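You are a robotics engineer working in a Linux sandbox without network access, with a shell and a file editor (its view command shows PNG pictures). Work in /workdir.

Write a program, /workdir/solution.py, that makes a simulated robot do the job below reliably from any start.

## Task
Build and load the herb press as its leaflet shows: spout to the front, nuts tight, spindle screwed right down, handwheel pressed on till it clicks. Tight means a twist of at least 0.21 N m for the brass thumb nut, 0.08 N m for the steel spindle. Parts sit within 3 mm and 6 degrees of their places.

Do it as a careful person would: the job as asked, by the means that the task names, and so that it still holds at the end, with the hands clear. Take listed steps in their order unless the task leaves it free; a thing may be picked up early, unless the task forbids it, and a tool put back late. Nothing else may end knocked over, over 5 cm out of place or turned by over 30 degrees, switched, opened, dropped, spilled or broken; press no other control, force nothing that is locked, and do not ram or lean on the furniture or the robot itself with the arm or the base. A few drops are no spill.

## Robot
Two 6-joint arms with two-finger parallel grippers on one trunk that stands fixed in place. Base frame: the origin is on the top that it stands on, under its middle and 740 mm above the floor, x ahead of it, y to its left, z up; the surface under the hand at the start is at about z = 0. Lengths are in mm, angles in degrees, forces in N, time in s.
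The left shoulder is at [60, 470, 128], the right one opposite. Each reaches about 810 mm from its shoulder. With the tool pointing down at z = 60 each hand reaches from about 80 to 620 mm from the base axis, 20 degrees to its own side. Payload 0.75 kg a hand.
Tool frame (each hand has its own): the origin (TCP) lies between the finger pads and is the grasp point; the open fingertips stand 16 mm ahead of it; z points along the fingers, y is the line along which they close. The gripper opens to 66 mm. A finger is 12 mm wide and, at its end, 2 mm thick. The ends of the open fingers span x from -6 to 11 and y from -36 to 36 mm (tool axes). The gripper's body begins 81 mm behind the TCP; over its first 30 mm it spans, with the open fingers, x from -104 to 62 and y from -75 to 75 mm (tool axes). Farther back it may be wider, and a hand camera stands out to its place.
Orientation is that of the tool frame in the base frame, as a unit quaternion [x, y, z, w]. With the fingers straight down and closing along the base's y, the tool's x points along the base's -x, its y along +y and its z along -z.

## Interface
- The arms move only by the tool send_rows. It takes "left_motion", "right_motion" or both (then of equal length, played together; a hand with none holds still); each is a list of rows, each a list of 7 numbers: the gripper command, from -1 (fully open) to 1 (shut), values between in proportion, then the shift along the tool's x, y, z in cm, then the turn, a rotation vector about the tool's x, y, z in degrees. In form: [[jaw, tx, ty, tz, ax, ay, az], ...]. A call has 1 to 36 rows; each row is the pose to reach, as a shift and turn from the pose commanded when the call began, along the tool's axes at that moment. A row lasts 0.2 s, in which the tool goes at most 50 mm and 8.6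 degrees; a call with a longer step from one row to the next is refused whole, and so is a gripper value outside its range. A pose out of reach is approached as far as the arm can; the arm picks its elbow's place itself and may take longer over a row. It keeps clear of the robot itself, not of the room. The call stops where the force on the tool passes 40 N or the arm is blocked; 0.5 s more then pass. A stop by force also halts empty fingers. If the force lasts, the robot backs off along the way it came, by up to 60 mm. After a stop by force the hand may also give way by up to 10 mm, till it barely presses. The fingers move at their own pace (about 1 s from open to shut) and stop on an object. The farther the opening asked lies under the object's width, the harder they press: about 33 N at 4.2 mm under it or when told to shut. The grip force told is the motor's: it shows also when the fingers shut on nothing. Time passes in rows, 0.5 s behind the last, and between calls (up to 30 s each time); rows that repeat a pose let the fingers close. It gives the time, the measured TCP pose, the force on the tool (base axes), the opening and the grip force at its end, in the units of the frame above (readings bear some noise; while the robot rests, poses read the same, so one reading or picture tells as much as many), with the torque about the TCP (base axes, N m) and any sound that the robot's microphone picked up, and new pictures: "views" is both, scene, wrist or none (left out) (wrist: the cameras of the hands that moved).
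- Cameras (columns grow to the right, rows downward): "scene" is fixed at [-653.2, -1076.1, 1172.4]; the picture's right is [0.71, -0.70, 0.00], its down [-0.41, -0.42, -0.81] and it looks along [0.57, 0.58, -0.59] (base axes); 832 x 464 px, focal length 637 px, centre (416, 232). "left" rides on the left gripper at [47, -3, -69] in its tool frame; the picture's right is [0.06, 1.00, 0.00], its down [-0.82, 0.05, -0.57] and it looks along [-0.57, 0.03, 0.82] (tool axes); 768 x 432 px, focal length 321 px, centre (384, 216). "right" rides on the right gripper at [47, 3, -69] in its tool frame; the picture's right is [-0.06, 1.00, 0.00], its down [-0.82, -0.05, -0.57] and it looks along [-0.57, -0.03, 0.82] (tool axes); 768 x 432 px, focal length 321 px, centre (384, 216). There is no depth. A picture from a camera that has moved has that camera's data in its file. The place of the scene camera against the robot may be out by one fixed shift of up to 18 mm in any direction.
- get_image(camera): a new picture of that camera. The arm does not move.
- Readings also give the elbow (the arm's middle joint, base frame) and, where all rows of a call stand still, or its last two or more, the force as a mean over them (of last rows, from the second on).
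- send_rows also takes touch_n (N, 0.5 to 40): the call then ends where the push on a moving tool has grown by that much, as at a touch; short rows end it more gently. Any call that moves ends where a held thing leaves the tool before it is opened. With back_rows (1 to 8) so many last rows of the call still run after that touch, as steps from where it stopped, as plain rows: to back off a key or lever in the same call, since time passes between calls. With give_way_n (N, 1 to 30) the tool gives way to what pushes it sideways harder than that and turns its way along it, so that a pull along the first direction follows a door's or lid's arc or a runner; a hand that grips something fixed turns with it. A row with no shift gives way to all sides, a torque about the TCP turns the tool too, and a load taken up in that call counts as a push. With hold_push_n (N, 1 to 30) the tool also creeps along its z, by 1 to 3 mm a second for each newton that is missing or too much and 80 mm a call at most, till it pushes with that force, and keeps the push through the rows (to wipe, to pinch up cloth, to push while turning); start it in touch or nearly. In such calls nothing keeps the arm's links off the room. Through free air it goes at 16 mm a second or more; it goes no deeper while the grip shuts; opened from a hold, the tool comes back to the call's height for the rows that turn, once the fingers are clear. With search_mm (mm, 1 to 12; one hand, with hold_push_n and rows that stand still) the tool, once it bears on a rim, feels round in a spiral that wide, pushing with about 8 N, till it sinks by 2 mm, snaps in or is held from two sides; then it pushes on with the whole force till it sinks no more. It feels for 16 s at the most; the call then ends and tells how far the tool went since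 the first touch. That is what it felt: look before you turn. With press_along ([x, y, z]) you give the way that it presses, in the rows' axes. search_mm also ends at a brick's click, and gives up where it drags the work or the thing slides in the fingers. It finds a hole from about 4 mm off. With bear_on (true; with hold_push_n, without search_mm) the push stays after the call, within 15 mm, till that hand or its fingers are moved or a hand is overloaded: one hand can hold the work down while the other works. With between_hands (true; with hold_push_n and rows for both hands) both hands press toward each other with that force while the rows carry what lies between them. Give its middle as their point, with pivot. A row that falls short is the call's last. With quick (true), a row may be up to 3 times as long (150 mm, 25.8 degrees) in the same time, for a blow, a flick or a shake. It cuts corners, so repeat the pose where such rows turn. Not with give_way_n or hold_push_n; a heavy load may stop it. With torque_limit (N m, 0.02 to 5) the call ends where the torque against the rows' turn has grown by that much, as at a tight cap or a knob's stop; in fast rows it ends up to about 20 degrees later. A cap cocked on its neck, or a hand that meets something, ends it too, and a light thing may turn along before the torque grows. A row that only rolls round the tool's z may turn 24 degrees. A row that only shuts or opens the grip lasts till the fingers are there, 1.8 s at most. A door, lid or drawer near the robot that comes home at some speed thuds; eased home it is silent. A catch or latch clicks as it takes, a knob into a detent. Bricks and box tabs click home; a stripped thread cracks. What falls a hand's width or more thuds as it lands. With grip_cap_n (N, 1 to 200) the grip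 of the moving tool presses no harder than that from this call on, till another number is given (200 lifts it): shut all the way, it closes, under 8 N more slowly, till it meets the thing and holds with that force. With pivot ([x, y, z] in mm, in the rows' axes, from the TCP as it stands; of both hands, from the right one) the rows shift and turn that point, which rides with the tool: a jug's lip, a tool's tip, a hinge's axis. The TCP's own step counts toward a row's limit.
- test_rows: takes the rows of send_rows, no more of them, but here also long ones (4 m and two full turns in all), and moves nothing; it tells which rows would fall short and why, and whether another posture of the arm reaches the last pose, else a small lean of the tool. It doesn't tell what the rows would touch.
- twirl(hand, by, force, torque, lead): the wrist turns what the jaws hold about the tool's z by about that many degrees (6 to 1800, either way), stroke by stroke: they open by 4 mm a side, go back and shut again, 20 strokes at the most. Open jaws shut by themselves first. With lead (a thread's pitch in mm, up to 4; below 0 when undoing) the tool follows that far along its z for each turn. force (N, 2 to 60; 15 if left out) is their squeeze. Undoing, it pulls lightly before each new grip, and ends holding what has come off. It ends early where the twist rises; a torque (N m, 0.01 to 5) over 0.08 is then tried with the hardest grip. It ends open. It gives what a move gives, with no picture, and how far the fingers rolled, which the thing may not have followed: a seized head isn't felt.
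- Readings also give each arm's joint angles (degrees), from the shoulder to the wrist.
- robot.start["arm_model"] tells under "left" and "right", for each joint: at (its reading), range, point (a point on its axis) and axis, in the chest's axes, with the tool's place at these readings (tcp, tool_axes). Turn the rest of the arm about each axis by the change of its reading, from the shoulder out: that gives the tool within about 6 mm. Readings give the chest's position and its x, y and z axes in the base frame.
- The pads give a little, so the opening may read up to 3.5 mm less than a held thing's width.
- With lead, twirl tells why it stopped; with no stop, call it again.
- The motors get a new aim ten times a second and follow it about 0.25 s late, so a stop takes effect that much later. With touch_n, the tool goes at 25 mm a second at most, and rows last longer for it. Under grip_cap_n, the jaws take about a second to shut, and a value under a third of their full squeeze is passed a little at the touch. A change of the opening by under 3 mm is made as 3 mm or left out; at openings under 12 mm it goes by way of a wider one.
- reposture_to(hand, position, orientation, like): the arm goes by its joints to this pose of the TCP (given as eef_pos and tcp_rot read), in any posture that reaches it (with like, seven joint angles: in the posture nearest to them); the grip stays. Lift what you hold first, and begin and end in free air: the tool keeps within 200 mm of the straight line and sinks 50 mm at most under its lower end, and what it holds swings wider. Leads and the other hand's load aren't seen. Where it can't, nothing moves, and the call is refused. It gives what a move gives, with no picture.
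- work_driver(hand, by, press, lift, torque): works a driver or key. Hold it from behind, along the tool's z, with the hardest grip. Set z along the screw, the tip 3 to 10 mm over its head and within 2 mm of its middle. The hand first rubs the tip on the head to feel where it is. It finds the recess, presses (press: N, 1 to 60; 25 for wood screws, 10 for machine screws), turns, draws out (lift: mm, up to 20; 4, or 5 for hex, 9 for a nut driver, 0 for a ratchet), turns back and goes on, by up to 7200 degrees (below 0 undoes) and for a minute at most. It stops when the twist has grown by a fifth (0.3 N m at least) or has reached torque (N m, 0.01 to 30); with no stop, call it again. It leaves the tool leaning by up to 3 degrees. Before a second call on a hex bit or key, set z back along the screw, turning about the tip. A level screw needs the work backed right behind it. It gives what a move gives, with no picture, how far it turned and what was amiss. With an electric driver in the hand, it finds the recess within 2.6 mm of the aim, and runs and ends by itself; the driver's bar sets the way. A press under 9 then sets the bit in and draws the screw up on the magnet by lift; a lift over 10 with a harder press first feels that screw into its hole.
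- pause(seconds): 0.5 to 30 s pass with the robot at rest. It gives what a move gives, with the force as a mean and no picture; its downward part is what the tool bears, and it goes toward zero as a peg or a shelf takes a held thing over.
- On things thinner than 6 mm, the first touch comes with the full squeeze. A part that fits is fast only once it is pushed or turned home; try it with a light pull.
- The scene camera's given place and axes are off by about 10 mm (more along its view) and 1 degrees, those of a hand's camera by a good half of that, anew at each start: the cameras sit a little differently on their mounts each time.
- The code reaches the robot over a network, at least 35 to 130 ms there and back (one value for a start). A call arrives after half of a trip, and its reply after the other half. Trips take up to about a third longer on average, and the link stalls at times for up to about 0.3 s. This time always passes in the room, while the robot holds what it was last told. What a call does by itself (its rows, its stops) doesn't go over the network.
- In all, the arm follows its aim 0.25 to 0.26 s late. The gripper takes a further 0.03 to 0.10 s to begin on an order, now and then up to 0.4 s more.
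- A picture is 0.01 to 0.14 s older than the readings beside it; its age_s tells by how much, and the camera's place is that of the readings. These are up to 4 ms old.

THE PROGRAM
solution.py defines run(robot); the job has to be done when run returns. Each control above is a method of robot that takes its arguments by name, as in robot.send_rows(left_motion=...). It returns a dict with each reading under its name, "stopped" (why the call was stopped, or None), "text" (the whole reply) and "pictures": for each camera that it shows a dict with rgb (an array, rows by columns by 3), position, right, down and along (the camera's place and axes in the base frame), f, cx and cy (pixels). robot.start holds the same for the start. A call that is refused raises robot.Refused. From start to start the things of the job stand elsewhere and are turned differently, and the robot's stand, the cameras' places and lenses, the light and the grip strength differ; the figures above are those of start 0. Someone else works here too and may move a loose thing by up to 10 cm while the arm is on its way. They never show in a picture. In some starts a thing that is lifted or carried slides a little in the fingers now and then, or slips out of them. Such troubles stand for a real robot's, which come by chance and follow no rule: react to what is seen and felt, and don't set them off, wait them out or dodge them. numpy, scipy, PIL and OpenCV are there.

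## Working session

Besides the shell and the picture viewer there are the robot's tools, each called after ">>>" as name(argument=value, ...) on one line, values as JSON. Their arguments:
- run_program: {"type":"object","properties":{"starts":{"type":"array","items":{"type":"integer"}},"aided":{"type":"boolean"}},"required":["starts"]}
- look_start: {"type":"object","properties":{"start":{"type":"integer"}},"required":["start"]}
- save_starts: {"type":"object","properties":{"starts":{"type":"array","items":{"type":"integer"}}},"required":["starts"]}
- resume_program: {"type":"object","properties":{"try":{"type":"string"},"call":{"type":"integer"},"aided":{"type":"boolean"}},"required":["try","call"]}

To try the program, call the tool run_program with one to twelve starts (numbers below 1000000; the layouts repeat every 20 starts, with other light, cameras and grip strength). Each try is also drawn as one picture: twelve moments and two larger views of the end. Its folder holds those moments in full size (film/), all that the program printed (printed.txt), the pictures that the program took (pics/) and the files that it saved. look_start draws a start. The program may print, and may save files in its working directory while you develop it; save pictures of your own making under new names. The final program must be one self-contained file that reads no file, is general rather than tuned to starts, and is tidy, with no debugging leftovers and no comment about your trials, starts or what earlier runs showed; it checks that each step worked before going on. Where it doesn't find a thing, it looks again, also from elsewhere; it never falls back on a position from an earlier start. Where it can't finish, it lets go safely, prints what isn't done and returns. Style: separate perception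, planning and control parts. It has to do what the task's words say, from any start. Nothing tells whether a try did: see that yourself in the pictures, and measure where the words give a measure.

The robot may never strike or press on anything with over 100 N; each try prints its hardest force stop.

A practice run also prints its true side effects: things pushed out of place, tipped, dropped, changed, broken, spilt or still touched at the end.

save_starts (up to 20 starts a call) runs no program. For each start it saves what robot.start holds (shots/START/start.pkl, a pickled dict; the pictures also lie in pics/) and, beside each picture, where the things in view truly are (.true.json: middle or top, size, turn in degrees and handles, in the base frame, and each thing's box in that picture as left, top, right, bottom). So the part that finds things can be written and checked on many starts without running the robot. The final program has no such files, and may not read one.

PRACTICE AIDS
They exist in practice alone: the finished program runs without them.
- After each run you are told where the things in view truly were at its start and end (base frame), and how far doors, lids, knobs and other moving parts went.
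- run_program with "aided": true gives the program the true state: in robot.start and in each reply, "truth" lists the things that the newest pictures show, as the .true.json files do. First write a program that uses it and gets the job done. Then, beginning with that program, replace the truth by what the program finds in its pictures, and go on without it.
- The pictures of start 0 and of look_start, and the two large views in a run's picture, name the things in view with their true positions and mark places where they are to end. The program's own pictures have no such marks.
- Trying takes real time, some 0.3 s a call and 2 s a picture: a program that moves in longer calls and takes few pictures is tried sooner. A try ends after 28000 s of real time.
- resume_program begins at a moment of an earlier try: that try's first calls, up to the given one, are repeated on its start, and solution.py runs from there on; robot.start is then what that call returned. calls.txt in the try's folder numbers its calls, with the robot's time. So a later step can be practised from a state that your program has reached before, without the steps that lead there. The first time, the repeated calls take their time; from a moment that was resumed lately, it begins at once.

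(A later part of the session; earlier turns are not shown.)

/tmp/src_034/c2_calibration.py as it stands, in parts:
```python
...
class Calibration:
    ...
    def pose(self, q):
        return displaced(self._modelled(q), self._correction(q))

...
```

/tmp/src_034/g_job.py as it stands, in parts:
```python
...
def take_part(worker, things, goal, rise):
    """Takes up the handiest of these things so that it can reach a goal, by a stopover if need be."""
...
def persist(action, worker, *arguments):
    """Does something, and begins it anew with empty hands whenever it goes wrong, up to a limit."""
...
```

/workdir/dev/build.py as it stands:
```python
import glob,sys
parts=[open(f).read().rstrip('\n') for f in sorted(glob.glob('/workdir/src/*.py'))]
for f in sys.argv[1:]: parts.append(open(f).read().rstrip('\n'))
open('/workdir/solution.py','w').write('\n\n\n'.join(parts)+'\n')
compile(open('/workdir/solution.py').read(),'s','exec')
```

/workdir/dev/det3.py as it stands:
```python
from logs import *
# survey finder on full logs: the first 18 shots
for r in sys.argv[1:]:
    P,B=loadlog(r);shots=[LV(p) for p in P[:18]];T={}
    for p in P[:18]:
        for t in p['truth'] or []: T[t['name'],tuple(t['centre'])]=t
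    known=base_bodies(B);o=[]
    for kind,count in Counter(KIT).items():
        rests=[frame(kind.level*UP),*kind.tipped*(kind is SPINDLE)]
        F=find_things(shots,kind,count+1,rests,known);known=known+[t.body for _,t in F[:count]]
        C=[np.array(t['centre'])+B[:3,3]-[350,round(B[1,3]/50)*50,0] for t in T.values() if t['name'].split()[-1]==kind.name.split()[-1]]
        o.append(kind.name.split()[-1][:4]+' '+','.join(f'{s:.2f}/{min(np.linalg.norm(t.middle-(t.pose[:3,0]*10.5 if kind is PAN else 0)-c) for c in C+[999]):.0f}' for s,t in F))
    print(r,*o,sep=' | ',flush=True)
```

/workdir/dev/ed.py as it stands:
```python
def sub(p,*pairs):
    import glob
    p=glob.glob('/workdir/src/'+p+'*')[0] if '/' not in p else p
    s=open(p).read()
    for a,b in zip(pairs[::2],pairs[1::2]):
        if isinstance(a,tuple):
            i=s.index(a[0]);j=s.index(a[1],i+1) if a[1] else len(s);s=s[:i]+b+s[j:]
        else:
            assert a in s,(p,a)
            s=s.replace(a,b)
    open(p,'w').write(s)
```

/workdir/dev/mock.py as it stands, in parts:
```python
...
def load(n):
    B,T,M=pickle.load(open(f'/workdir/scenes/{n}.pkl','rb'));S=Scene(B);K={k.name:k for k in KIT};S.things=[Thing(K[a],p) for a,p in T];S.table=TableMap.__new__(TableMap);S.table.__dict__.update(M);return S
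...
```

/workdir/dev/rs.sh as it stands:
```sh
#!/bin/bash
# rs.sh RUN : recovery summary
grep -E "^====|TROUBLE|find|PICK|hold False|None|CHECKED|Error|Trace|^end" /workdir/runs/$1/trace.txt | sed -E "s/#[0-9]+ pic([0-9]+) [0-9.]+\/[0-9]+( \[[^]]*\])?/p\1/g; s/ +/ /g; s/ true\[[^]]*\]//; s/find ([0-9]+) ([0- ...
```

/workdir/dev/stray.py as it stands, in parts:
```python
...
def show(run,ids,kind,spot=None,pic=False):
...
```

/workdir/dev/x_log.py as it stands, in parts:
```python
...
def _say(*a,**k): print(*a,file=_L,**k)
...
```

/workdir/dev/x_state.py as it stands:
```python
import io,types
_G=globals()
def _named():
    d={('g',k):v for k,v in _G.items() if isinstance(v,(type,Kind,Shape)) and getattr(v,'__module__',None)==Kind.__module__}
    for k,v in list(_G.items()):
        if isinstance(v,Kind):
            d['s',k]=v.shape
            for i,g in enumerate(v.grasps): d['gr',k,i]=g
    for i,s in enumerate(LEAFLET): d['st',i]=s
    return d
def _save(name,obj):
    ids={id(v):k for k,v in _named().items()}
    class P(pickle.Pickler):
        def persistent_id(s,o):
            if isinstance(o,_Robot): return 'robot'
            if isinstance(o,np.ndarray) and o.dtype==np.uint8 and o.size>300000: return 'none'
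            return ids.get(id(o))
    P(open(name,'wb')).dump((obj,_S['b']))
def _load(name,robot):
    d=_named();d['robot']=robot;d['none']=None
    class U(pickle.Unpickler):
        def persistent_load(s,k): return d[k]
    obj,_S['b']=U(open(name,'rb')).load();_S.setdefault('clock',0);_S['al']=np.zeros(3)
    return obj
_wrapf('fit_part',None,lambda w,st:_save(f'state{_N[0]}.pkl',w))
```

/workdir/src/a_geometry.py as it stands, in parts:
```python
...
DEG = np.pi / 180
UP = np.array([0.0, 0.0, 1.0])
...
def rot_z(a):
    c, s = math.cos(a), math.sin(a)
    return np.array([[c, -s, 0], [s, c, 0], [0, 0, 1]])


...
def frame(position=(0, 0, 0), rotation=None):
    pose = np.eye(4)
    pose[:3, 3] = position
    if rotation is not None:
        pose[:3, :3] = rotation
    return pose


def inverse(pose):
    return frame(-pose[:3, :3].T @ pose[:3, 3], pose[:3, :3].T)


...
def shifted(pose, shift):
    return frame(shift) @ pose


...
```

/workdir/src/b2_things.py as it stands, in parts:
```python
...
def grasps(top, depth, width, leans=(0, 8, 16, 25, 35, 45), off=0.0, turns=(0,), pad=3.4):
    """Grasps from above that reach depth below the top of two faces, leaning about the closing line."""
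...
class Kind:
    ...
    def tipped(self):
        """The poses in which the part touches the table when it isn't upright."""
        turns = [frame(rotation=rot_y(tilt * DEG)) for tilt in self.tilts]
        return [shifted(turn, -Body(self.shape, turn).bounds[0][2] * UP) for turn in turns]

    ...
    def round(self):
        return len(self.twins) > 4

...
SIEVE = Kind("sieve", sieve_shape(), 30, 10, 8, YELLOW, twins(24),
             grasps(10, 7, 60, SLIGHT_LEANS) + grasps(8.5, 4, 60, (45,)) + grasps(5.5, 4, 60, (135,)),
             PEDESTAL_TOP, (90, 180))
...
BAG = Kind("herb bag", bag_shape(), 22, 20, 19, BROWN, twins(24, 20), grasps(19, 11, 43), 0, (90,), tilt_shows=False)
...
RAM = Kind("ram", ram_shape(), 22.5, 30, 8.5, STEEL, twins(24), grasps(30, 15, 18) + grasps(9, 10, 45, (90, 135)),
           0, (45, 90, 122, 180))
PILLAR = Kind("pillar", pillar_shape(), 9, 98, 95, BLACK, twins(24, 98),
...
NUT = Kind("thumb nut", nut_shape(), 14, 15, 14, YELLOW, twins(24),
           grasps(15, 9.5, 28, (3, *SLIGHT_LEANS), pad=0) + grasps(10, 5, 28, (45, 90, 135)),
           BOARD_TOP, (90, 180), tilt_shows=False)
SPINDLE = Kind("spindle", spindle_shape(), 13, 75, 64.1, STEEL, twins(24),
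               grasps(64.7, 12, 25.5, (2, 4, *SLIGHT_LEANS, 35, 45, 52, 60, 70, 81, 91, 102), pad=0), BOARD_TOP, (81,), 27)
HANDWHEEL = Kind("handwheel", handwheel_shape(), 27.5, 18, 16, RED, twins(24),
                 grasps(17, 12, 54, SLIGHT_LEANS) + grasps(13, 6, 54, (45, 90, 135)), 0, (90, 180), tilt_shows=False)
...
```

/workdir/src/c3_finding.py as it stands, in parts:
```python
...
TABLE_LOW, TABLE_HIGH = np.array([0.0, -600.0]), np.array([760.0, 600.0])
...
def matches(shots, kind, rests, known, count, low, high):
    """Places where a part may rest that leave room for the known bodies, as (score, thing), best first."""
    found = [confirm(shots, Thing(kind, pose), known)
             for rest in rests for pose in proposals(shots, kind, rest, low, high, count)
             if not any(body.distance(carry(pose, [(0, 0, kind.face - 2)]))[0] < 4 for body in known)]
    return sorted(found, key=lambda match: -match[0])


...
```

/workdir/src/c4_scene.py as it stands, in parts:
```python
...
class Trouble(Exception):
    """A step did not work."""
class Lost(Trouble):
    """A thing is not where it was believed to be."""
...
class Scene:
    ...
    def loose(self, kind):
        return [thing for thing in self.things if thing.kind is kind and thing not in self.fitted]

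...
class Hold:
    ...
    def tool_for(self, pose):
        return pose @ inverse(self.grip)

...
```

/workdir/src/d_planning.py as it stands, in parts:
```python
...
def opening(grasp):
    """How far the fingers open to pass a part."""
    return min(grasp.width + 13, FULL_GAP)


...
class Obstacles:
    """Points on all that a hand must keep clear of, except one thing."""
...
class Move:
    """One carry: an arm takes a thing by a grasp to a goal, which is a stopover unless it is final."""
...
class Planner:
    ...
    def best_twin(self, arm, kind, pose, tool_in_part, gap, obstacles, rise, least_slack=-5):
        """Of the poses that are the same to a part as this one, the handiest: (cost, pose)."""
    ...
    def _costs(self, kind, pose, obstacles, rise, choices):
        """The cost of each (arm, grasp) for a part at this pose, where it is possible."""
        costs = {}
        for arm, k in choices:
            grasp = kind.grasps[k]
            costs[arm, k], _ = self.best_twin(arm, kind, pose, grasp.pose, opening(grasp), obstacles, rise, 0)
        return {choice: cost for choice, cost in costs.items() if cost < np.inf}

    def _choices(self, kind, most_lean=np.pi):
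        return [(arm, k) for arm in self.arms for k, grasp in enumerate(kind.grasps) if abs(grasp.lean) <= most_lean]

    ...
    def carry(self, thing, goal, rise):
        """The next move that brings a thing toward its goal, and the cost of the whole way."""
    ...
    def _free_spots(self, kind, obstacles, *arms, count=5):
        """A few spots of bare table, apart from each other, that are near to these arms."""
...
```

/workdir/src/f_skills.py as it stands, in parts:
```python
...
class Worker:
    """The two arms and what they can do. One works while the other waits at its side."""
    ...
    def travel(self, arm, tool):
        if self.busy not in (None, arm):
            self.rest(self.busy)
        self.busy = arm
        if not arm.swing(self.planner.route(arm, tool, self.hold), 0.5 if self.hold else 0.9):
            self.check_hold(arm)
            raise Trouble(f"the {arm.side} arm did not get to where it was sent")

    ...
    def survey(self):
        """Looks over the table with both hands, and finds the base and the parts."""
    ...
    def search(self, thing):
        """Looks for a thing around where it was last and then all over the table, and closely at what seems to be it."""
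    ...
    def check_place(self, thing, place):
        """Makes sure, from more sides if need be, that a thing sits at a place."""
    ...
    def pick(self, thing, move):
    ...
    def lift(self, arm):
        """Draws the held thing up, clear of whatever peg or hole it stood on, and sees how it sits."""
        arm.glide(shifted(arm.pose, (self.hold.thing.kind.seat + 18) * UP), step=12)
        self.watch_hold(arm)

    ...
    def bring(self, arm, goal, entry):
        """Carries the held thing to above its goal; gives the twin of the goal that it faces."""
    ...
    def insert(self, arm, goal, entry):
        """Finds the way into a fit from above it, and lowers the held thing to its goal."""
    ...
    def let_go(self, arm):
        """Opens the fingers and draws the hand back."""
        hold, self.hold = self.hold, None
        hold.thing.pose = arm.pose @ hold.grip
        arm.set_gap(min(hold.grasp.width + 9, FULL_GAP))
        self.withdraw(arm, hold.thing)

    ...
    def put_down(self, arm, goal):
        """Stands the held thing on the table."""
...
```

View /workdir/pics/a.png

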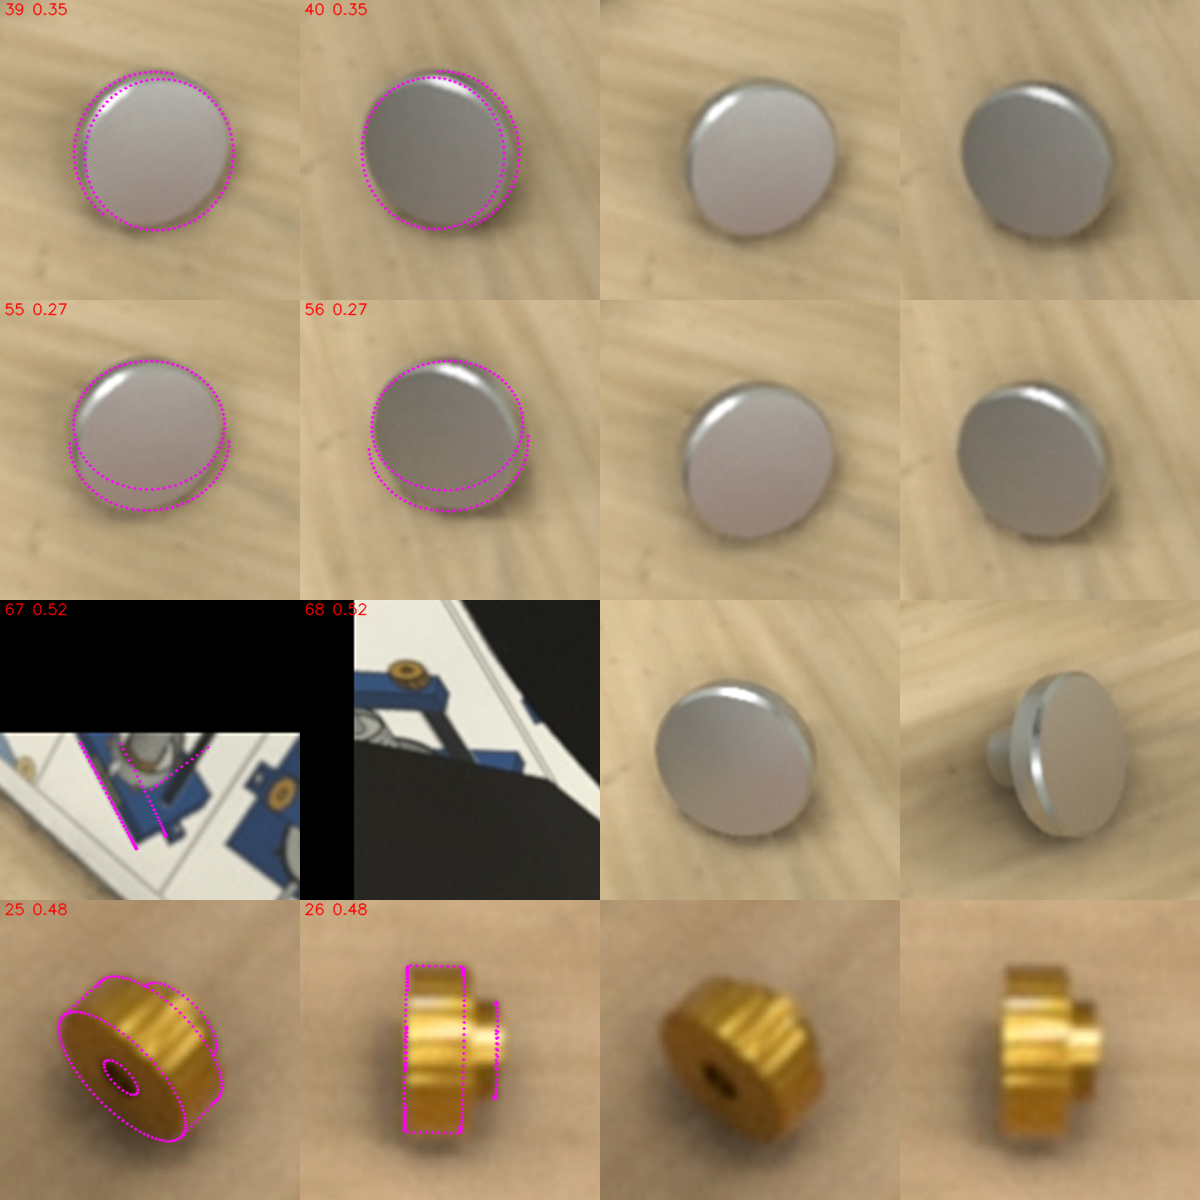

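```bash
cd /workdir && python3 - <<'EOF'
import sys;sys.path.insert(0,'dev')
from ed import sub
sub('b2','''WHITE = ''','''MIRROR = (-0.2, -0.03), (0.08, 0.32), (-0.7, 0.6)
WHITE = ''','''           0, (45, 90, 122, 180))''','''           0, (45, 90, 122, 180), side_tone=MIRROR)''')
sub('dev/det3.py',('        rests=[','        C=['),'''        rests=[frame(kind.level*UP),*kind.tipped*(kind is SPINDLE)]
        F=[]
        for s,t in matches(shots,kind,rests,known,count+4,TABLE_LOW,TABLE_HIGH):
            if len(F)<=count and all(np.linalg.norm(t.middle-o.middle)>1.6*kind.radius for _,o in F): F.append((s,t))
        known=known+[t.body for _,t in F[:count]]
''')
EOF
cat > /tmp/t.py <<'EOF'
import sys;sys.path.insert(0,'dev')
from stray import *
for ids in ((22,23),(24,25),(39,40),(55,56),(63,64),(43,44)): show('036_start15',ids,RAM)
EOF
(OMP_NUM_THREADS=1 timeout 500 python3 /tmp/t.py) & OMP_NUM_THREADS=1 timeout 550 python3 dev/det3.py 032_start3 032_start7 033_start20 034_start21 034_start28 035_start6 036_start2 036_start15; wait
```

```text
036_start15 (22, 23) ram true tilt 122 0.43 [-0.2  0.6 -0.5] 122 7s
036_start15 (24, 25) ram true tilt 122 0.40 [-0.4  1.1 -0.5] 122 6s
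036_start15 (39, 40) ram true tilt 122 0.42 [ 0.5  0.8 -0.5] 122 7s
032_start3 | pan 0.65/1 | cros 0.71/0 | cyli 0.49/1 | siev 0.63/1 | hand 0.61/1 | bag 0.79/1,0.78/0 | divi 0.79/0 | ram 0.48/1,0.25/788 | pill 0.72/1,0.72/1,0.17/584 | nut 0.63/1,0.63/1 | spin 0.47/2,0.29/733
036_start15 (55, 56) ram true tilt 121 0.28 [-132.2  -22.4    3.9] 106 7s
036_start15 (63, 64) ram true tilt 121 0.57 [-1.7 -3.1  1.1] 127 8s
036_start15 (43, 44) ram true tilt 122 0.38 [ 0.2  1.4 -0.5] 122 7s
032_start7 | pan 0.54/1 | cros 0.73/0 | cyli 0.37/1 | siev 0.63/1 | hand 0.58/1 | bag 0.77/0,0.75/1 | divi 0.81/1 | ram 0.43/1,0.15/366 | pill 0.70/1,0.69/1,0.19/545 | nut 0.65/1,0.64/1 | spin 0.50/1,0.28/343
033_start20 | pan 0.64/0 | cros 0.74/1 | cyli 0.61/0 | siev 0.67/1 | hand 0.62/1 | bag 0.81/0,0.79/1 | divi 0.83/1 | ram 0.64/1,0.09/369 | pill 0.72/1,0.68/1,0.22/510 | nut 0.65/1,0.64/1 | spin 0.50/1,0.28/804
034_start21 | pan 0.64/1 | cros 0.64/0 | cyli 0.46/0 | siev 0.55/1 | hand 0.59/1 | bag 0.78/1,0.77/1 | divi 0.79/1 | ram 0.48/1,0.25/510 | pill 0.64/2,0.62/1,0.13/493 | nut 0.64/1,0.61/1 | spin 0.45/1,0.23/238
034_start28 | pan 0.60/1 | cros 0.66/1 | cyli 0.47/0 | siev 0.58/0 | hand 0.58/2 | bag 0.76/1,0.75/1 | divi 0.76/1 | ram 0.47/1,0.17/762 | pill 0.67/2,0.66/1,0.18/495 | nut 0.64/1,0.59/1 | spin 0.49/1,0.25/836
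035_start6 | pan 0.62/1 | cros 0.73/1 | cyli 0.42/0 | siev 0.67/1 | hand 0.65/1 | bag 0.78/0,0.75/1 | divi 0.79/1 | ram 0.65/1,0.17/631 | pill 0.76/0,0.74/0,0.28/564 | nut 0.69/1,0.68/1 | spin 0.54/1,0.29/330
036_start2 | pan 0.64/1 | cros 0.75/0 | cyli 0.39/0 | siev 0.54/1 | hand 0.57/1 | bag 0.81/2,0.80/1 | divi 0.77/1 | ram 0.60/1,0.17/596 | pill 0.65/1,0.62/1,0.10/652 | nut 0.61/1,0.60/1 | spin 0.45/1,0.20/191
036_start15 | pan 0.55/1 | cros 0.76/0 | cyli 0.47/0 | siev 0.68/1 | hand 0.60/1 | bag 0.77/1,0.75/1 | divi 0.83/0 | ram 0.47/1,0.18/128 | pill 0.73/0,0.72/1,0.08/636 | nut 0.70/1,0.69/1 | spin 0.51/1,0.23/226
```

```bash
cd /workdir && python3 - <<'EOF'
import json,glob
for n in range(20):
    f=glob.glob(f'shots/{n}/pics/*scene*.true.json')[0];T=json.load(open(f))
    T=T if isinstance(T,list) else T.get('things',T)
    print(n,[(t['name'],t.get('centre') or t.get('middle')) for t in T if 'base' in t['name']],end='; ')
EOF
cat > dev/x_flip.py <<'EOF'
def _lay(w,th,rest,nxt):
    if th.lost: w.search(th)
    P,k=w.planner,th.kind;ob=Obstacles(w.scene,th);picks=P._costs(k,th.pose,ob,15,P._choices(k));O=[]
    for spot in P._free_spots(k,ob,min(picks,key=picks.get)[0]):
        for y in range(0,360,45):
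            r=frame(rotation=rot_z(y*DEG))@rest;pose=shifted(r,spot-carry(r,(0,0,k.height/2))*[1,1,0])
            C=P._costs(k,pose,ob,15,picks)
            more=min(P._costs(k,pose,ob,15,[c for c in P._choices(k) if abs(k.grasps[c[1]].lean)>2]).values(),default=99) if nxt and C else 0
            O+=[(more+c+picks[ch],ch,pose) for ch,c in C.items()]
    if not O: raise Trouble('no lay')
    c,(arm,g),pose=min(O,key=lambda o:o[0]);m=Move(arm,k.grasps[g],pose,False);w.pick(th,m);w.lift(arm);w.put_down(arm,pose)
def _back(w,th,home):
    if th.lost: w.search(th)
    arm,th=take_part(w,[th],home,35);w.insert(arm,w.bring(arm,home,home[2,3]+8),home[2,3]+8);w.let_go(arm);w.check_place(th,home)
def _run(R):
    global TRIES
    TRIES=4;w=Worker(R);w.survey()
    for k,seq in _FL[w.scene.base[1,3]>25]:
        th=w.scene.loose(k)[0];home=th.pose.copy();_say('====',k.name);print(k.name)
        try:
            for i,t in enumerate(seq):
                persist(_lay,w,th,k.tipped[k.tilts.index(t)],i<len(seq)-1);Lost(th,'(test)');w.search(th)
            persist(_back,w,th,home)
        except Trouble: w.hold=None
_FL={True:[(SIEVE,(90,180)),(NUT,(90,180))],False:[(HANDWHEEL,(90,180)),(BAG,(90,)),(NUT,(90,))]}
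EOF
python3 dev/build.py dev/x_log.py dev/x_flip.py
```

```text
0 []; 1 []; 2 []; 3 []; 4 []; 5 []; 6 []; 7 []; 8 []; 9 []; 10 []; 11 []; 12 []; 13 []; 14 []; 15 []; 16 []; 17 []; 18 []; 19 []; 
```

```bash
cd /workdir && python3 - <<'EOF'
import json,glob
for n in range(20):
    f=glob.glob(f'shots/{n}/pics/*scene*.true.json')[0];T=json.load(open(f))
    T=T if isinstance(T,list) else T.get('things',T)
    if n==0: print([t['name'] for t in T])
    print(n,[[round(x) for x in t['centre']] for t in T if 'press' in t['name'] and 'leaf' not in t['name']],end='; ')
EOF
grep -H "^base" runs/*/trace.txt | sed -E 's/runs\/[0-9]+_start//; s/\/trace.txt:base//' | sort -n -u -k1,1 | tr '\n' ';'
```

```text
['drip pan', 'brass sieve', 'perforated cylinder', 'herb bag', 'white divider', 'herb bag', 'steel ram', 'black pillar', 'black pillar', 'blue crossbeam', 'brass thumb nut', 'brass thumb nut', 'steel spindle', 'red handwheel', 'green sprayer', 'wooden parts board']
0 []; 1 []; 2 []; 3 []; 4 []; 5 []; 6 []; 7 []; 8 []; 9 []; 10 []; 11 []; 12 []; 13 []; 14 []; 15 []; 16 []; 17 []; 18 []; 19 []; 0 [349.2 49.6 0.0] [0.0];1 [347.1 0.3 0.0] [0.0];2 [350.6 47.4 0.0] [0.0];3 [352.4 50.6 0.0] [0.0];4 [347.7 -49.1 0.0] [0.0];5 [348.2 50.3 0.0] [0.0];6 [352.5 48.8 0.0] [0.0];7 [351.0 -47.6 0.0] [0.0];8 [348.5 98.2 0.0] [0.0];9 [346.8 50.8 0.0] [0.0];13 [352.4 150.1 0.0] [0.0];15 [352.8 -50.6 0.0] [0.0];20 [349.7 49.8 0.0] [0.0];21 [347.2 0.2 0.0] [0.0];23 [352.4 50.3 0.0] [0.0];28 [348.8 98.5 0.0] [0.0];
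```

>>> run_program(starts=[5,4], aided=true)

```text
start 5: the program ran to its end; ended at 881 s after 575 calls; force stops 0; side effects: press nut is still touched; picture: runs/037_start5/film.png
truly, at the start (base frame, mm): drip pan middle [199.0, -193.0, 10.0], turned -20.0 degrees; brass sieve middle [331.0, 315.0, 27.0], turned -96.0 degrees; perforated cylinder middle [342.0, -210.0, 30.0], turned -147.0 degrees; herb bag middle [482.0, -35.0, 10.0], turned 118.0 degrees; white divider middle [322.0, 236.0, 25.0], turned -96.0 degrees; herb bag middle [408.0, -123.0, 10.0], turned 23.0 degrees; steel ram middle [472.0, -229.0, 15.0], turned -92.0 degrees; black pillar middle [467.0, 300.0, 59.0], turned -96.0 degrees; black pillar middle [461.0, 243.0, 59.0], turned -96.0 degrees; blue crossbeam middle [182.0, 73.0, 9.0], turned 126.0 degrees; brass thumb nut middle [403.0, 314.0, 18.0], turned -96.0 degrees; brass thumb nut middle [398.0, 264.0, 18.0], turned -96.0 degrees; steel spindle middle [400.0, 210.0, 47.0], turned -96.0 degrees; red handwheel middle [197.0, 285.0, 9.0], turned 57.0 degrees; wooden parts board middle [388.0, 263.0, 20.0], turned -96.0 degrees; green sprayer middle [280.0, -405.0, 46.0], turned -59.0 degrees
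truly, at the end (base frame, mm): drip pan middle [199.0, -193.0, 10.0], turned -20.0 degrees; brass sieve middle [330.0, 317.0, 27.0], turned -82.0 degrees; perforated cylinder middle [342.0, -210.0, 30.0], turned -147.0 degrees; herb bag middle [482.0, -35.0, 10.0], turned 118.0 degrees; white divider middle [323.0, 235.0, 25.0], turned -96.0 degrees; herb bag middle [408.0, -123.0, 10.0], turned 23.0 degrees; steel ram middle [472.0, -229.0, 15.0], turned -92.0 degrees; blue crossbeam middle [182.0, 73.0, 9.0], turned 126.0 degrees; brass thumb nut middle [404.0, 314.0, 18.0], turned -96.0 degrees; brass thumb nut middle [223.0, 159.0, 32.0], turned -135.0 degrees; steel spindle middle [400.0, 210.0, 47.0], turned -96.0 degrees; red handwheel middle [197.0, 285.0, 9.0], turned 57.0 degrees; wooden parts board middle [388.0, 263.0, 20.0], turned -96.0 degrees; orange cap middle [245.0, 450.0, 20.0], turned -90.0 degrees; orange cap middle [320.0, 450.0, 20.0], turned -90.0 degrees; white roller ball middle [245.0, 530.0, 19.0], turned 90.0 degrees
sieve
Trying again: the sieve slipped from the fingers.
thumb nut
Trying again: the thumb nut does not go into its place.
Trying again: the thumb nut does not go into its place.
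Trying again: the thumb nut slipped from the fingers.

start 4: the program ran to its end; ended at 483 s after 308 calls; force stops 0; side effects: none; picture: runs/037_start4/film.png
truly, at the start (base frame, mm): drip pan middle [245.0, -270.0, 10.0], turned -75.0 degrees; brass sieve middle [350.0, 254.0, 27.0], turned -91.0 degrees; perforated cylinder middle [475.0, -244.0, 30.0], turned 81.0 degrees; herb bag middle [473.0, -22.0, 10.0], turned -35.0 degrees; white divider middle [348.0, 174.0, 25.0], turned -91.0 degrees; herb bag middle [437.0, -384.0, 10.0], turned 149.0 degrees; steel ram middle [460.0, -170.0, 15.0], turned 88.0 degrees; black pillar middle [487.0, 252.0, 59.0], turned -91.0 degrees; black pillar middle [486.0, 195.0, 59.0], turned -91.0 degrees; blue crossbeam middle [156.0, -43.0, 9.0], turned -166.0 degrees; brass thumb nut middle [422.0, 260.0, 18.0], turned -91.0 degrees; brass thumb nut middle [421.0, 210.0, 18.0], turned -91.0 degrees; steel spindle middle [425.0, 103.0, 11.0], turned -86.0 degrees; red handwheel middle [229.0, 175.0, 9.0], turned -65.0 degrees; wooden parts board middle [411.0, 208.0, 20.0], turned -91.0 degrees; green sprayer middle [280.0, -505.0, 46.0], turned -59.0 degrees
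truly, at the end (base frame, mm): drip pan middle [245.0, -270.0, 10.0], turned -75.0 degrees; brass sieve middle [350.0, 254.0, 27.0], turned -91.0 degrees; perforated cylinder middle [475.0, -244.0, 30.0], turned 81.0 degrees; herb bag middle [473.0, -22.0, 10.0], turned -35.0 degrees; white divider middle [349.0, 174.0, 25.0], turned -91.0 degrees; herb bag middle [434.0, -384.0, 10.0], turned 109.0 degrees; steel ram middle [460.0, -170.0, 15.0], turned 88.0 degrees; black pillar middle [487.0, 252.0, 59.0], turned -91.0 degrees; black pillar middle [486.0, 195.0, 59.0], turned -91.0 degrees; blue crossbeam middle [156.0, -43.0, 9.0], turned -166.0 degrees; brass thumb nut middle [422.0, 260.0, 18.0], turned -91.0 degrees; brass thumb nut middle [421.0, 212.0, 18.0], turned -93.0 degrees; steel spindle middle [425.0, 103.0, 11.0], turned -86.0 degrees; red handwheel middle [228.0, 174.0, 9.0], turned -71.0 degrees; wooden parts board middle [411.0, 208.0, 20.0], turned -91.0 degrees; orange cap middle [395.0, 350.0, 20.0], turned -90.0 degrees
handwheel
herb bag
thumb nut
```

```bash
cd /workdir; dev/rs.sh 037_start5 2500; dev/rs.sh 037_start4 2500
```

```text
==== sieve;PICK l-45F; #51 !! sieve slipped from the fingers; p20 p21 F 0.71 0 err[-0.3 0.0 0.0] tilt 0; p22 p23 F 0.71 0 err[-0.2 -0.3 0.0] tilt 0;PICK l-45F; #82 !! sieve (test); p28 p29 F 0.58 90 err[0.4 0.1 -0.1] tilt 90; p30 p31 F 0.55 90 err[0.0 0.1 -0.1] tilt 90;PICK l-135F; #115 !! sieve (test); p36 p37 F 0.65 180 err[-0.3 -0.6 0.0] tilt 180; p38 p39 F 0.62 180 err[-0.2 -0.6 0.0] tilt 180;PICK l-135F;PICK l-45T; CHECKED [-1.5 1.9 0.0] err[0.4 -0.5 0.0] tilt 0;
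==== thumb nut;PICK l45F; #202 !! thumb nut (test); p54 p55 F 0.54 90 err[0.3 -0.4 -0.4] tilt 90; p56 p57 F 0.53 90 err[-0.1 -0.3 -0.4] tilt 90;PICK l135F; #232 !! thumb nut (test); p62 p63 F 0.62 180 ; p64 p65 F 0.6 180 ;PICK l-135F;PICK l-45T; #382 !! thumb nut does not go into its place;PICK l-45T; #519 !! thumb nut does not go into its place;PICK l-45T; #549 !! thumb nut slipped from the fingers; p114 p115 F 0.64 180 err[1.2 -0.6 -0.9] tilt 180; p116 p117 F 0.58 180 err[1.0 -0.7 -0.9] tilt 180;PICK r-135F; #575 !! thumb nut can't be brought to its place as it is held;end 575 881.0 949 114;


==== handwheel;PICK l45F; #66 !! handwheel (test); p22 p23 F 0.5 90 err[-0.1 -0.2 0.2] tilt 90; p24 p25 F 0.46 90 err[-0.3 -0.2 0.2] tilt 90;PICK l135F; #96 !! handwheel (test); p30 p31 F 0.63 0 err[-2.3 1.0 0.0] tilt 180; p32 p33 F 0.6 180 err[-0.5 0.0 -0.4] tilt 180;PICK l135F;PICK l45T; CHECKED [-1.3 -0.5 0.7] err[-0.2 -0.3 0.7] tilt 0;
==== herb bag;PICK r45F; #192 !! herb bag (test); p48 p49 F 0.73 100 err[0.3 0.4 -0.8] tilt 90; p50 p51 F 0.72 99 err[-0.1 0.1 -0.2] tilt 90;PICK r-45T; CHECKED [0.0 0.0 0.0] err[2.3 0.3 0.0] tilt 180;
==== thumb nut;PICK l-45F; #268 !! thumb nut (test); p62 p63 F 0.43 90 err[-0.1 -0.1 -0.4] tilt 90; p64 p65 F 0.46 90 err[-0.1 -0.3 -0.4] tilt 90;PICK l-45T; CHECKED [-0.3 1.1 -0.5] err[-0.2 -1.0 -1.0] tilt 0;end 308 483.2 566 68;
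```

```bash
cd /workdir && grep -n -E "#(2[6-9][0-9]|3[0-2][0-9]|5[2-7][0-9]) " runs/037_start5/trace.txt | cut -c1-260 | sed -E "s/ +/ /g" | awk 'NR<=42 || NR>60'
```

```text
130: #261 dip to 12.1 short 3.2 xy [-1.2 -0.3] F [0.2, -3.4, 10.9]
131:#263 t=452.3 PICK thumb nut left -45 True [-118.4 72.3 13.6][0.0 57.3 -153.4]
132: #267 pic70 0.48/313 [0.3 -0.1 -0.1] locate thumb nut 0.64/128 [-119.3 73.1 14.7][-0.1 57.3 66.6] err[0.7 0.6 0.7] true[-120 80 14] tilt 90
133: #268 align True off [-0.1 0.6 0.0 0.2 -0.0 -0.0] h6.4 [-48 0 141 -91 26 119]
134: #269 pic71 0.42/249 locate thumb nut 0.63/174 [-119.3 72.5 15.0][0.2 57.3 76.5] err[0.7 -0.0 1.0] true[-120 80 14] tilt 90
135: #269 align True off [-0.1 1.2 0.0 0.2 -0.1 0.3] h6.1 [-48 0 141 -91 26 119]
136: #271 align True off [0.5 0.4 0.0 0.2 0.0 0.1] h4.2 
137: #274 dip to 18.5 short -1.6 xy [-0.2 0.5] F [-0.8, -0.2, 1.3]
138: #275 gripped gap 26.6 29.0 [-1.5 0.0 -0.8 0.0 -0.3 0.0]
139: #277 pic72 0.45/285 [0.2 -0.3 0.3] hold True 0.63/173 0.63/171 [-0.7 -0.0 0.0 0.0 -0.3 0.0] [-119.7 72.3 44.6][0.4 57.3 101.9] err[1.4 -1.2 0.5] true[-121 81 44] tilt 90
140: #281 pic73 0.56/13 hold True 0.66/167 0.66/167 [-1.1 -0.0 0.7 0.0 -0.3 0.0] [44.5 213.1 70.0][1.0 0.3 -89.9] err[0.6 0.1 -0.5] true[44 213 78] tilt 0
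141: #282 align True off [-1.7 0.9 0.0 -0.1 0.5 0.1] h2.8 [-46 37 83 27 93 34]
142: #283 pic74 0.00/0 slid? False 0.68/167 0.69/167 err[0.6 0.4 -0.7] true[46 214 28] tilt 0
143: #288 align True off [-0.3 0.1 0.0 0.1 0.1 -0.1] h4.2 
144: #291 dip to 12.0 short 6.0 xy [0.1 -0.0] F [-3.6, 1.2, 14.6]
145: #294 align True off [1.5 -0.2 0.0 -0.2 -0.1 0.1] h3.2 [-46 37 83 27 93 34]
146: #295 pic75 0.00/0 slid? False 0.68/167 0.68/167 err[0.8 0.3 -1.3] true[49 213 29] tilt 1
147: #297 align True off [0.3 0.3 0.0 0.0 -0.0 0.1] h3.3 
148: #300 dip to 12.0 short 6.1 xy [0.4 0.6] F [-2.7, 2.4, 16.8]
149: #303 pic76 0.55/10 hold True 0.66/167 0.66/167 [-1.2 -0.0 1.0 0.0 -0.3 0.0] [46.3 215.0 71.6][0.2 -0.2 -90.2] err[0.3 -0.0 -1.9] true[46 215 81] tilt 1
150: #304 align True off [-0.6 1.0 0.0 0.1 -0.1 0.2] h2.6 [-47 37 84 27 93 34]
151: #305 pic77 0.00/0 slid? False 0.69/167 0.69/167 err[0.6 0.6 -1.9] true[46 214 29] tilt 1
152: #307 align True off [0.3 0.2 0.0 -0.1 -0.1 -0.1] h3.0 
153: #311 dip to 12.0 short 6.1 xy [-0.1 0.1] F [-5.0, 1.4, 15.0]
154: #313 align True off [-0.7 -0.1 0.0 0.2 0.1 -0.1] h5.1 [-47 37 83 27 94 34]
155: #314 pic78 0.00/0 slid? False 0.68/167 0.68/167 err[-0.0 -0.1 -1.4] true[49 213 31] tilt 1
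156: #318 align True off [-0.2 -0.3 0.0 -0.1 0.0 -0.1] h4.7 
157: #322 dip to 12.0 short 5.7 xy [0.3 0.8] F [-4.6, 2.9, 14.2]
158: #325 pic79 0.56/9 hold True 0.66/167 0.66/167 [-1.3 -0.0 1.1 0.0 -0.3 0.0] [47.1 216.5 72.4][0.2 -0.1 -89.8] err[0.1 0.5 -1.1] true[47 216 81] tilt 0
159: #326 align True off [-0.6 -0.4 0.0 -0.2 0.2 0.2] h4.3 [-46 37 83 27 93 34]
160: #327 pic80 0.00/0 slid? False 0.68/167 0.68/167 err[0.9 -0.1 -2.2] true[47 214 31] tilt 1
161: #329 align True off [-0.1 0.1 0.0 -0.0 0.0 0.2] h5.0 
248: #520 pic109 0.00/0 hold True 0.68/165 0.68/165 [-0.8 -0.0 2.3 -0.0 0.2 -0.0] [45.7 212.4 24.2][0.1 -0.1 -90.1] err[0.7 0.3 -2.3] true[45 212 34] tilt 1
249: #524 pic110 0.56/421 [0.1 -0.1 0.2] hold True 0.59/167 0.60/167 [-0.5 -0.0 1.7 -0.0 0.2 -0.0] [-122.7 76.9 80.6][1.3 57.3 -54.6] err[1.4 -1.6 -0.3] true[-124 86 81] tilt 90
250: #525 align True off [-0.4 -0.2 0.0 0.1 -0.1 -0.4] h4.7 [-47 2 142 -91 27 121]
251: #526 pic111 0.40/212 slid? False 0.60/167 0.60/167 err[1.0 -2.5 0.6] true[-122 85 28] tilt 91
252: #530 align True off [0.1 -0.4 0.0 0.0 -0.1 -0.0] h6.4 
253: #533 dip to 18.9 short 0.2 xy [-0.8 0.3] F [-0.9, 1.1, 0.3]
254: #535 dip to 14.9 short -0.2 xy [-2.2 2.0] F [-1.0, 0.6, 0.0]
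255:#537 t=819.5 PICK thumb nut left -45 True [-123.9 78.2 14.7][0.9 57.3 -43.4]
256: #540 pic112 0.48/298 [0.1 -0.2 0.3] locate thumb nut 0.62/123 [-124.7 81.3 15.2][1.1 57.3 -42.8] err[1.4 0.8 1.4] true[-126 88 14] tilt 90
257: #541 align True off [-0.9 -0.1 0.0 -0.2 0.4 -0.2] h5.5 [-47 -1 141 -83 28 111]
276: #575 TROUBLE the thumb nut can't be brought to its place as it is held
```

```bash
cd /workdir && sed -n 258,277p runs/037_start5/trace.txt | cut -c1-230 | sed -E "s/ +/ /g"
```

```text
 #542 pic113 0.44/223 [0.3 0.1 0.0] locate thumb nut 0.60/173 [-124.7 80.4 15.2][0.6 57.3 -40.1] err[1.4 -0.1 1.4] true[-126 88 14] tilt 90
 #542 align True off [-0.6 0.9 0.0 -0.1 0.4 -0.6] h5.6 [-47 -1 141 -83 28 111]
 #544 align True off [0.2 0.1 0.0 0.1 0.0 0.3] h4.2 
 #547 dip to 18.8 short -1.7 xy [-0.6 0.5] F [-1.3, 0.9, 0.9]
 #548 gripped gap 26.6 28.8 [-1.5 0.0 -1.0 0.0 -0.3 0.0]
 #549 send_rows {} STOP stopped in row 4 (left hand): the held thing left the tool; the commanded pose is now the measured one
 #549 TROUBLE the thumb nut slipped from the fingers
 #554 pic114 0.62/541 [-0.0 -0.1 0.1] #556 pic115 0.63/641 [0.2 0.0 0.0] find 2 0.64 [-124.8 110.4 14.6][0.0 0.0 180.0] 180 err[1.2 -0.6 -0.9] true[-126 111 8] tilt 180
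 #558 pic116 0.56/504 [0.0 0.1 -0.1] #560 pic117 0.57/203 [-0.1 -0.1 0.1] find 4 0.58 [-125.0 110.3 14.6][0.0 0.0 180.0] 180 err[1.0 -0.7 -0.9] true[-126 111 8] tilt 180
#560 t=852.9 PICK thumb nut right -135 False [-125.0 110.3 14.6][0.0 0.0 180.0]
 #565 pic118 0.00/0 locate thumb nut 0.46/187 [-122.6 108.1 14.1][0.2 0.1 -75.1] err[3.4 -2.9 -1.4] true[-126 111 8] tilt 180
 #566 align True off [-0.5 -0.3 0.0 0.1 -0.3 0.0] h6.1 [67 44 70 48 36 -71]
 #567 pic119 0.31/23 locate thumb nut 0.51/207 [-122.2 107.5 13.6][0.2 0.3 -75.2] err[3.8 -3.5 -1.9] true[-126 111 8] tilt 180
 #567 align True off [-0.8 0.3 -0.0 -0.1 -0.3 0.1] h6.6 [67 44 70 48 36 -71]
 #570 align True off [0.5 -0.3 0.0 -0.1 -0.1 -0.1] h5.2 
 #572 dip to 9.6 short -1.7 xy [-0.0 -0.7] F [-0.8, -2.9, 1.2]
 #573 gripped gap 26.6 29.0 [-1.6 0.0 -0.7 0.0 -0.3 0.0]
 #575 pic120 0.36/23 hold True 0.53/181 0.53/185 [-1.3 0.3 -1.8 -0.0 -0.3 0.0] [-123.6 105.4 39.0][0.1 0.2 -75.2] err[3.4 -3.6 -0.5] true[-127 109 32] tilt 180
 #575 TROUBLE the thumb nut can't be brought to its place as it is held
end 575 881.0 949 114
```

```bash
cd /workdir && python3 - <<'EOF'
import sys;sys.path.insert(0,'dev')
from ed import sub
sub('f_',('    def bring(self, arm, goal, entry):','    def watch_hold'),'''    def bring(self, arm, goal, entry, leeway=0.0):
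        """Carries the held thing to above its goal, over which it may be let go by some leeway.

        Gives the twin of the goal that it faces.
        """
        hold, kind = self.hold, self.hold.thing.kind
        _, goal = self.planner.best_twin(arm, kind, shifted(goal, leeway * UP), inverse(hold.grip), opening(hold.grasp),
                                         Obstacles(self.scene, hold.thing), entry + 4 - goal[2, 3])
        if goal is None:
            raise Trouble(f"the {kind.name} can't be brought to its place as it is held")
        goal = shifted(goal, -leeway * UP)
        self.travel(arm, hold.tool_for(shifted(goal, (entry + self.INSPECTION_RISE - goal[2, 3]) * UP)))
        return goal

''','goal = self.bring(arm, goal, goal[2, 3])','goal = self.bring(arm, goal, goal[2, 3], leeway=4)',
'self.insert(arm, self.bring(arm, origin, entry), entry)','self.insert(arm, self.bring(arm, origin, entry, leeway=4), entry)')
EOF
cat dev/mock.py; ls scenes
```

```text
# logic-only test: python3 dev/mock.py [-l] layouts...
import sys,os,glob,pickle,time,traceback
G={'__name__':'sol'};sys.modules['sol']=type(sys)('sol');G=sys.modules['sol'].__dict__
for f in sorted(glob.glob('/workdir/src/*.py')): exec(compile(open(f).read(),f,'exec'),G)
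globals().update({k:v for k,v in G.items() if not k.startswith('__')})
class Mock:
    class Refused(Exception): pass
    def __init__(s):
        s.L={h:Linkage((60,470*g,128)) for h,g in(('left',1),('right',-1))};s.tau=0;s.k=0;s.n=0;s.pics=0;s.t=0
        s.cmd={h:frame((300,110*g,275),FINGERS_DOWN) for h,g in(('left',1),('right',-1))};s.gap=dict(left=66.,right=66.);s.width=0
        s.start={**s.read(),'chest position':[0,0,128],'arm_model':{h:dict(point=[0,[60,470*g,0]]) for h,g in(('left',1),('right',-1))}}
    def read(s,text=''):
        s.n+=1;r=dict(stopped=None,text=text,clock=round(s.t))
        for h,L in s.L.items():
            q=L.solve(s.cmd[h]);assert abs(q[0])<77.5*DEG and abs(q[5])<175*DEG,(h,q/DEG)
            q=q+np.array([0,.35,.3,0,0,0])*DEG;P=L.forward(q)
            r.update({h+'_joint angles':np.insert(q*([-1,1,1,-1,1,-1] if h=='left' else 1)/DEG,2,0).tolist(),h+'_eef_pos':P[:3,3],h+'_tcp_rot':Rotation.from_matrix(P[:3,:3]).as_quat(),h+'_finger_gap':s.gap[h],h+"_force":[0,0,0],h+"_grip_force":0,h+"_moment":[0,0,s.tau]})
        return r
    def send_rows(s,left_motion=None,right_motion=None,**k):
        h,m=('left',left_motion) if left_motion else('right',right_motion);r=m[-1];s.t+=.5+.2*len(m)
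        s.cmd[h]=s.cmd[h]@frame(np.array(r[1:4])*10,rot_exp(np.array(r[4:])*DEG));s.gap[h]=max((1-r[0])*33,s.width-1);r=s.read('snap' if s.gap[h]>0 or 1 else '')
        if 'torque_limit' in k:
            s.k+=1
            if s.k%4==0: s.tau=.5;r['stopped']='torque';s.cmd[h]=s.cmd[h]@frame(rotation=rot_z(-1));r.update({a:b for a,b in s.read().items() if a!='stopped'})
        return r
    def reposture_to(s,hand,position,orientation,like=None): s.cmd[hand]=frame(position,Rotation.from_quat(orientation).as_matrix());return s.read()
    def get_image(s,camera): s.pics+=1;return {**s.read(),'pictures':{camera:dict(rgb=np.zeros((432,768,3),'u1'),f=321,cx=384,cy=216)}}
    def twirl(s,hand,**k): s.gap[hand]=s.width+8;return s.read(MOCK_TWIRL)
    def pause(s,seconds): return s.read()
MOCK_TWIRL='tight torque'
def load(n):
    B,T,M=pickle.load(open(f'/workdir/scenes/{n}.pkl','rb'));S=Scene(B);K={k.name:k for k in KIT};S.things=[Thing(K[a],p) for a,p in T];S.table=TableMap.__new__(TableMap);S.table.__dict__.update(M);return S
G['first_scene']=lambda sweeps:load(N);Scene.sight=lambda s,shot:False;Scene.locate=lambda s,shot,th,*a,**k:th.pose.copy()
Hold._fits=lambda s,shot:[Fit(np.eye(4),None,.6,.6,1,100)]*2
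Arm._lead=lambda s,q,rising:-np.array([0,.35,.3,0,0,0])*DEG+np.where(rising,s.lead_trim[True],s.lead_trim[False])
_pick=Worker.pick
def pick(s,th,m,*a,**k):
    R.width=m.grasp.width;out.append(f'{th.kind.name.split()[-1][:4]}:{m.arm.side[0]}{m.grasp.lean/DEG:.0f}'+('' if m.final else f'@{m.goal[0,3]:.0f},{m.goal[1,3]:.0f}'));return _pick(s,th,m,*a,**k)
Worker.pick=pick
Scene.shows_inside=lambda s,shot,th:True
G['find_stray']=lambda shots,lost,*a:(.6,lost.pose)
if '-t' in sys.argv:
    G['_say']=lambda *a,**k:None
    exec(open('/workdir/dev/x_tip.py').read().replace("7:'drop'","7:1").replace("12:'drop',",""),G)
if '-f' in sys.argv:
    G['_say']=lambda *a,**k:None;exec(open('/workdir/dev/x_flip.py').read(),G);G['run']=G['_run']
if '-l' in sys.argv: os.chdir('/tmp');exec(compile(open('/workdir/dev/x_log.py').read(),'x_log','exec'),G)
for N in [a for a in sys.argv[1:] if a[0]!='-']:
    G.get('_did',set()).clear();R=Mock();out=[];t0=time.time()
    try: G['run'](R)
    except Exception: print(traceback.format_exc()[-900:])
    print(N,' '.join(out),'calls',R.n,'pics',R.pics,'t',round(R.t),'cpu',round(time.time()-t0),flush=True)
1.pkl
10.pkl
13.pkl
14.pkl
15.pkl
16.pkl
17.pkl
2.pkl
3.pkl
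6.pkl
```

```bash
cd /workdir && export OMP_NUM_THREADS=1; (timeout 550 python3 dev/mock.py 1 2 3 6 10 | cut -c1-330) & timeout 550 python3 dev/mock.py 13 14 15 16 17 | cut -c1-330; wait; python3 dev/build.py dev/x_log.py dev/x_state.py
```

```text
The press is built and loaded.
1 pan:r0 siev:l0 cyli:l-25 bag:r0 divi:l0 bag:r0 ram:r16 pill:l0 pill:l35 cros:r8 nut:l0 nut:l0 nut:l25 nut:r0 spin:l8 spin:l4 hand:l16 calls 528 pics 126 t 693 cpu 10
The press is built and loaded.
2 pan:l-10 siev:l0 cyli:l8 bag:r16 divi:l0 bag:r16 ram:r16 pill:l0 pill:l25 cros:l8 nut:l-3 nut:l0 nut:l16 nut:r0 spin:l0 spin:l0 hand:l0 calls 522 pics 126 t 672 cpu 8
The press is built and loaded.
3 pan:l10 siev:l0 cyli:r-16 bag:r16 divi:l0 bag:r16 ram:r16 pill:l0 pill:l25 cros:r25 nut:l-3 nut:l0 nut:l-16 nut:r0 spin:l-91@163,325 spin:l45 spin:l0 hand:l8 calls 547 pics 130 t 726 cpu 9
The press is built and loaded.
6 pan:r10 siev:l0 cyli:r-16 bag:r16 divi:l0 bag:r16 ram:l8 pill:l0 pill:l25 cros:l-25 nut:l0 nut:l0 nut:l16 nut:r0 spin:l0 spin:l0 hand:l0 calls 528 pics 126 t 683 cpu 7
The press is built and loaded.
10 pan:r20 siev:l0 cyli:r-16 bag:r16 divi:l0 bag:r16 ram:r16 pill:l0 pill:l25 cros:l8 nut:l0 nut:l0 nut:l16 nut:r0 spin:l-91@174,119 spin:l45 spin:l0 hand:l0 calls 549 pics 130 t 722 cpu 11
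The press is built and loaded.
13 pan:r30 siev:l0 cyli:l0 bag:l8 divi:l0 bag:l25 ram:r-35 pill:l0 pill:l0 cros:l8 nut:l0 nut:l0 nut:l0 nut:l0 spin:l60 spin:l0 hand:l0 calls 524 pics 126 t 676 cpu 11
The press is built and loaded.
14 pan:r-10 siev:l0 cyli:r-16 bag:r16 divi:l0 bag:l16 ram:r16 pill:l0 pill:l25 cros:l-8 nut:l-3 nut:l0 nut:l16 nut:r0 spin:l0 spin:l0 hand:l0 calls 526 pics 126 t 685 cpu 8
The press is built and loaded.
15 pan:r0 siev:l8 cyli:r0 bag:r0 divi:l16 bag:r0 ram:r0 pill:l16 pill:l45 cros:r-16 nut:l0 nut:l0 nut:l3@215,-5 nut:r3 nut:r0 spin:l25 spin:r0 hand:l25 calls 549 pics 130 t 720 cpu 9
The press is built and loaded.
16 pan:r10 siev:l0 cyli:l8 bag:l0 divi:l0 bag:r35 ram:r16 pill:l0 pill:l25 cros:l16 nut:l-3 nut:l0 nut:l16 nut:r0 spin:l0 spin:l0 hand:l0 calls 519 pics 126 t 656 cpu 9
The press is built and loaded.
17 pan:l-10 siev:l0 cyli:l0 bag:l8 divi:l0 bag:r8@275,-5 bag:l0 ram:l-8 pill:l0 pill:l0 cros:l-8 nut:l-3 nut:l0 nut:l0 nut:l0 spin:l0 spin:l0 hand:l0 calls 538 pics 130 t 689 cpu 11
```

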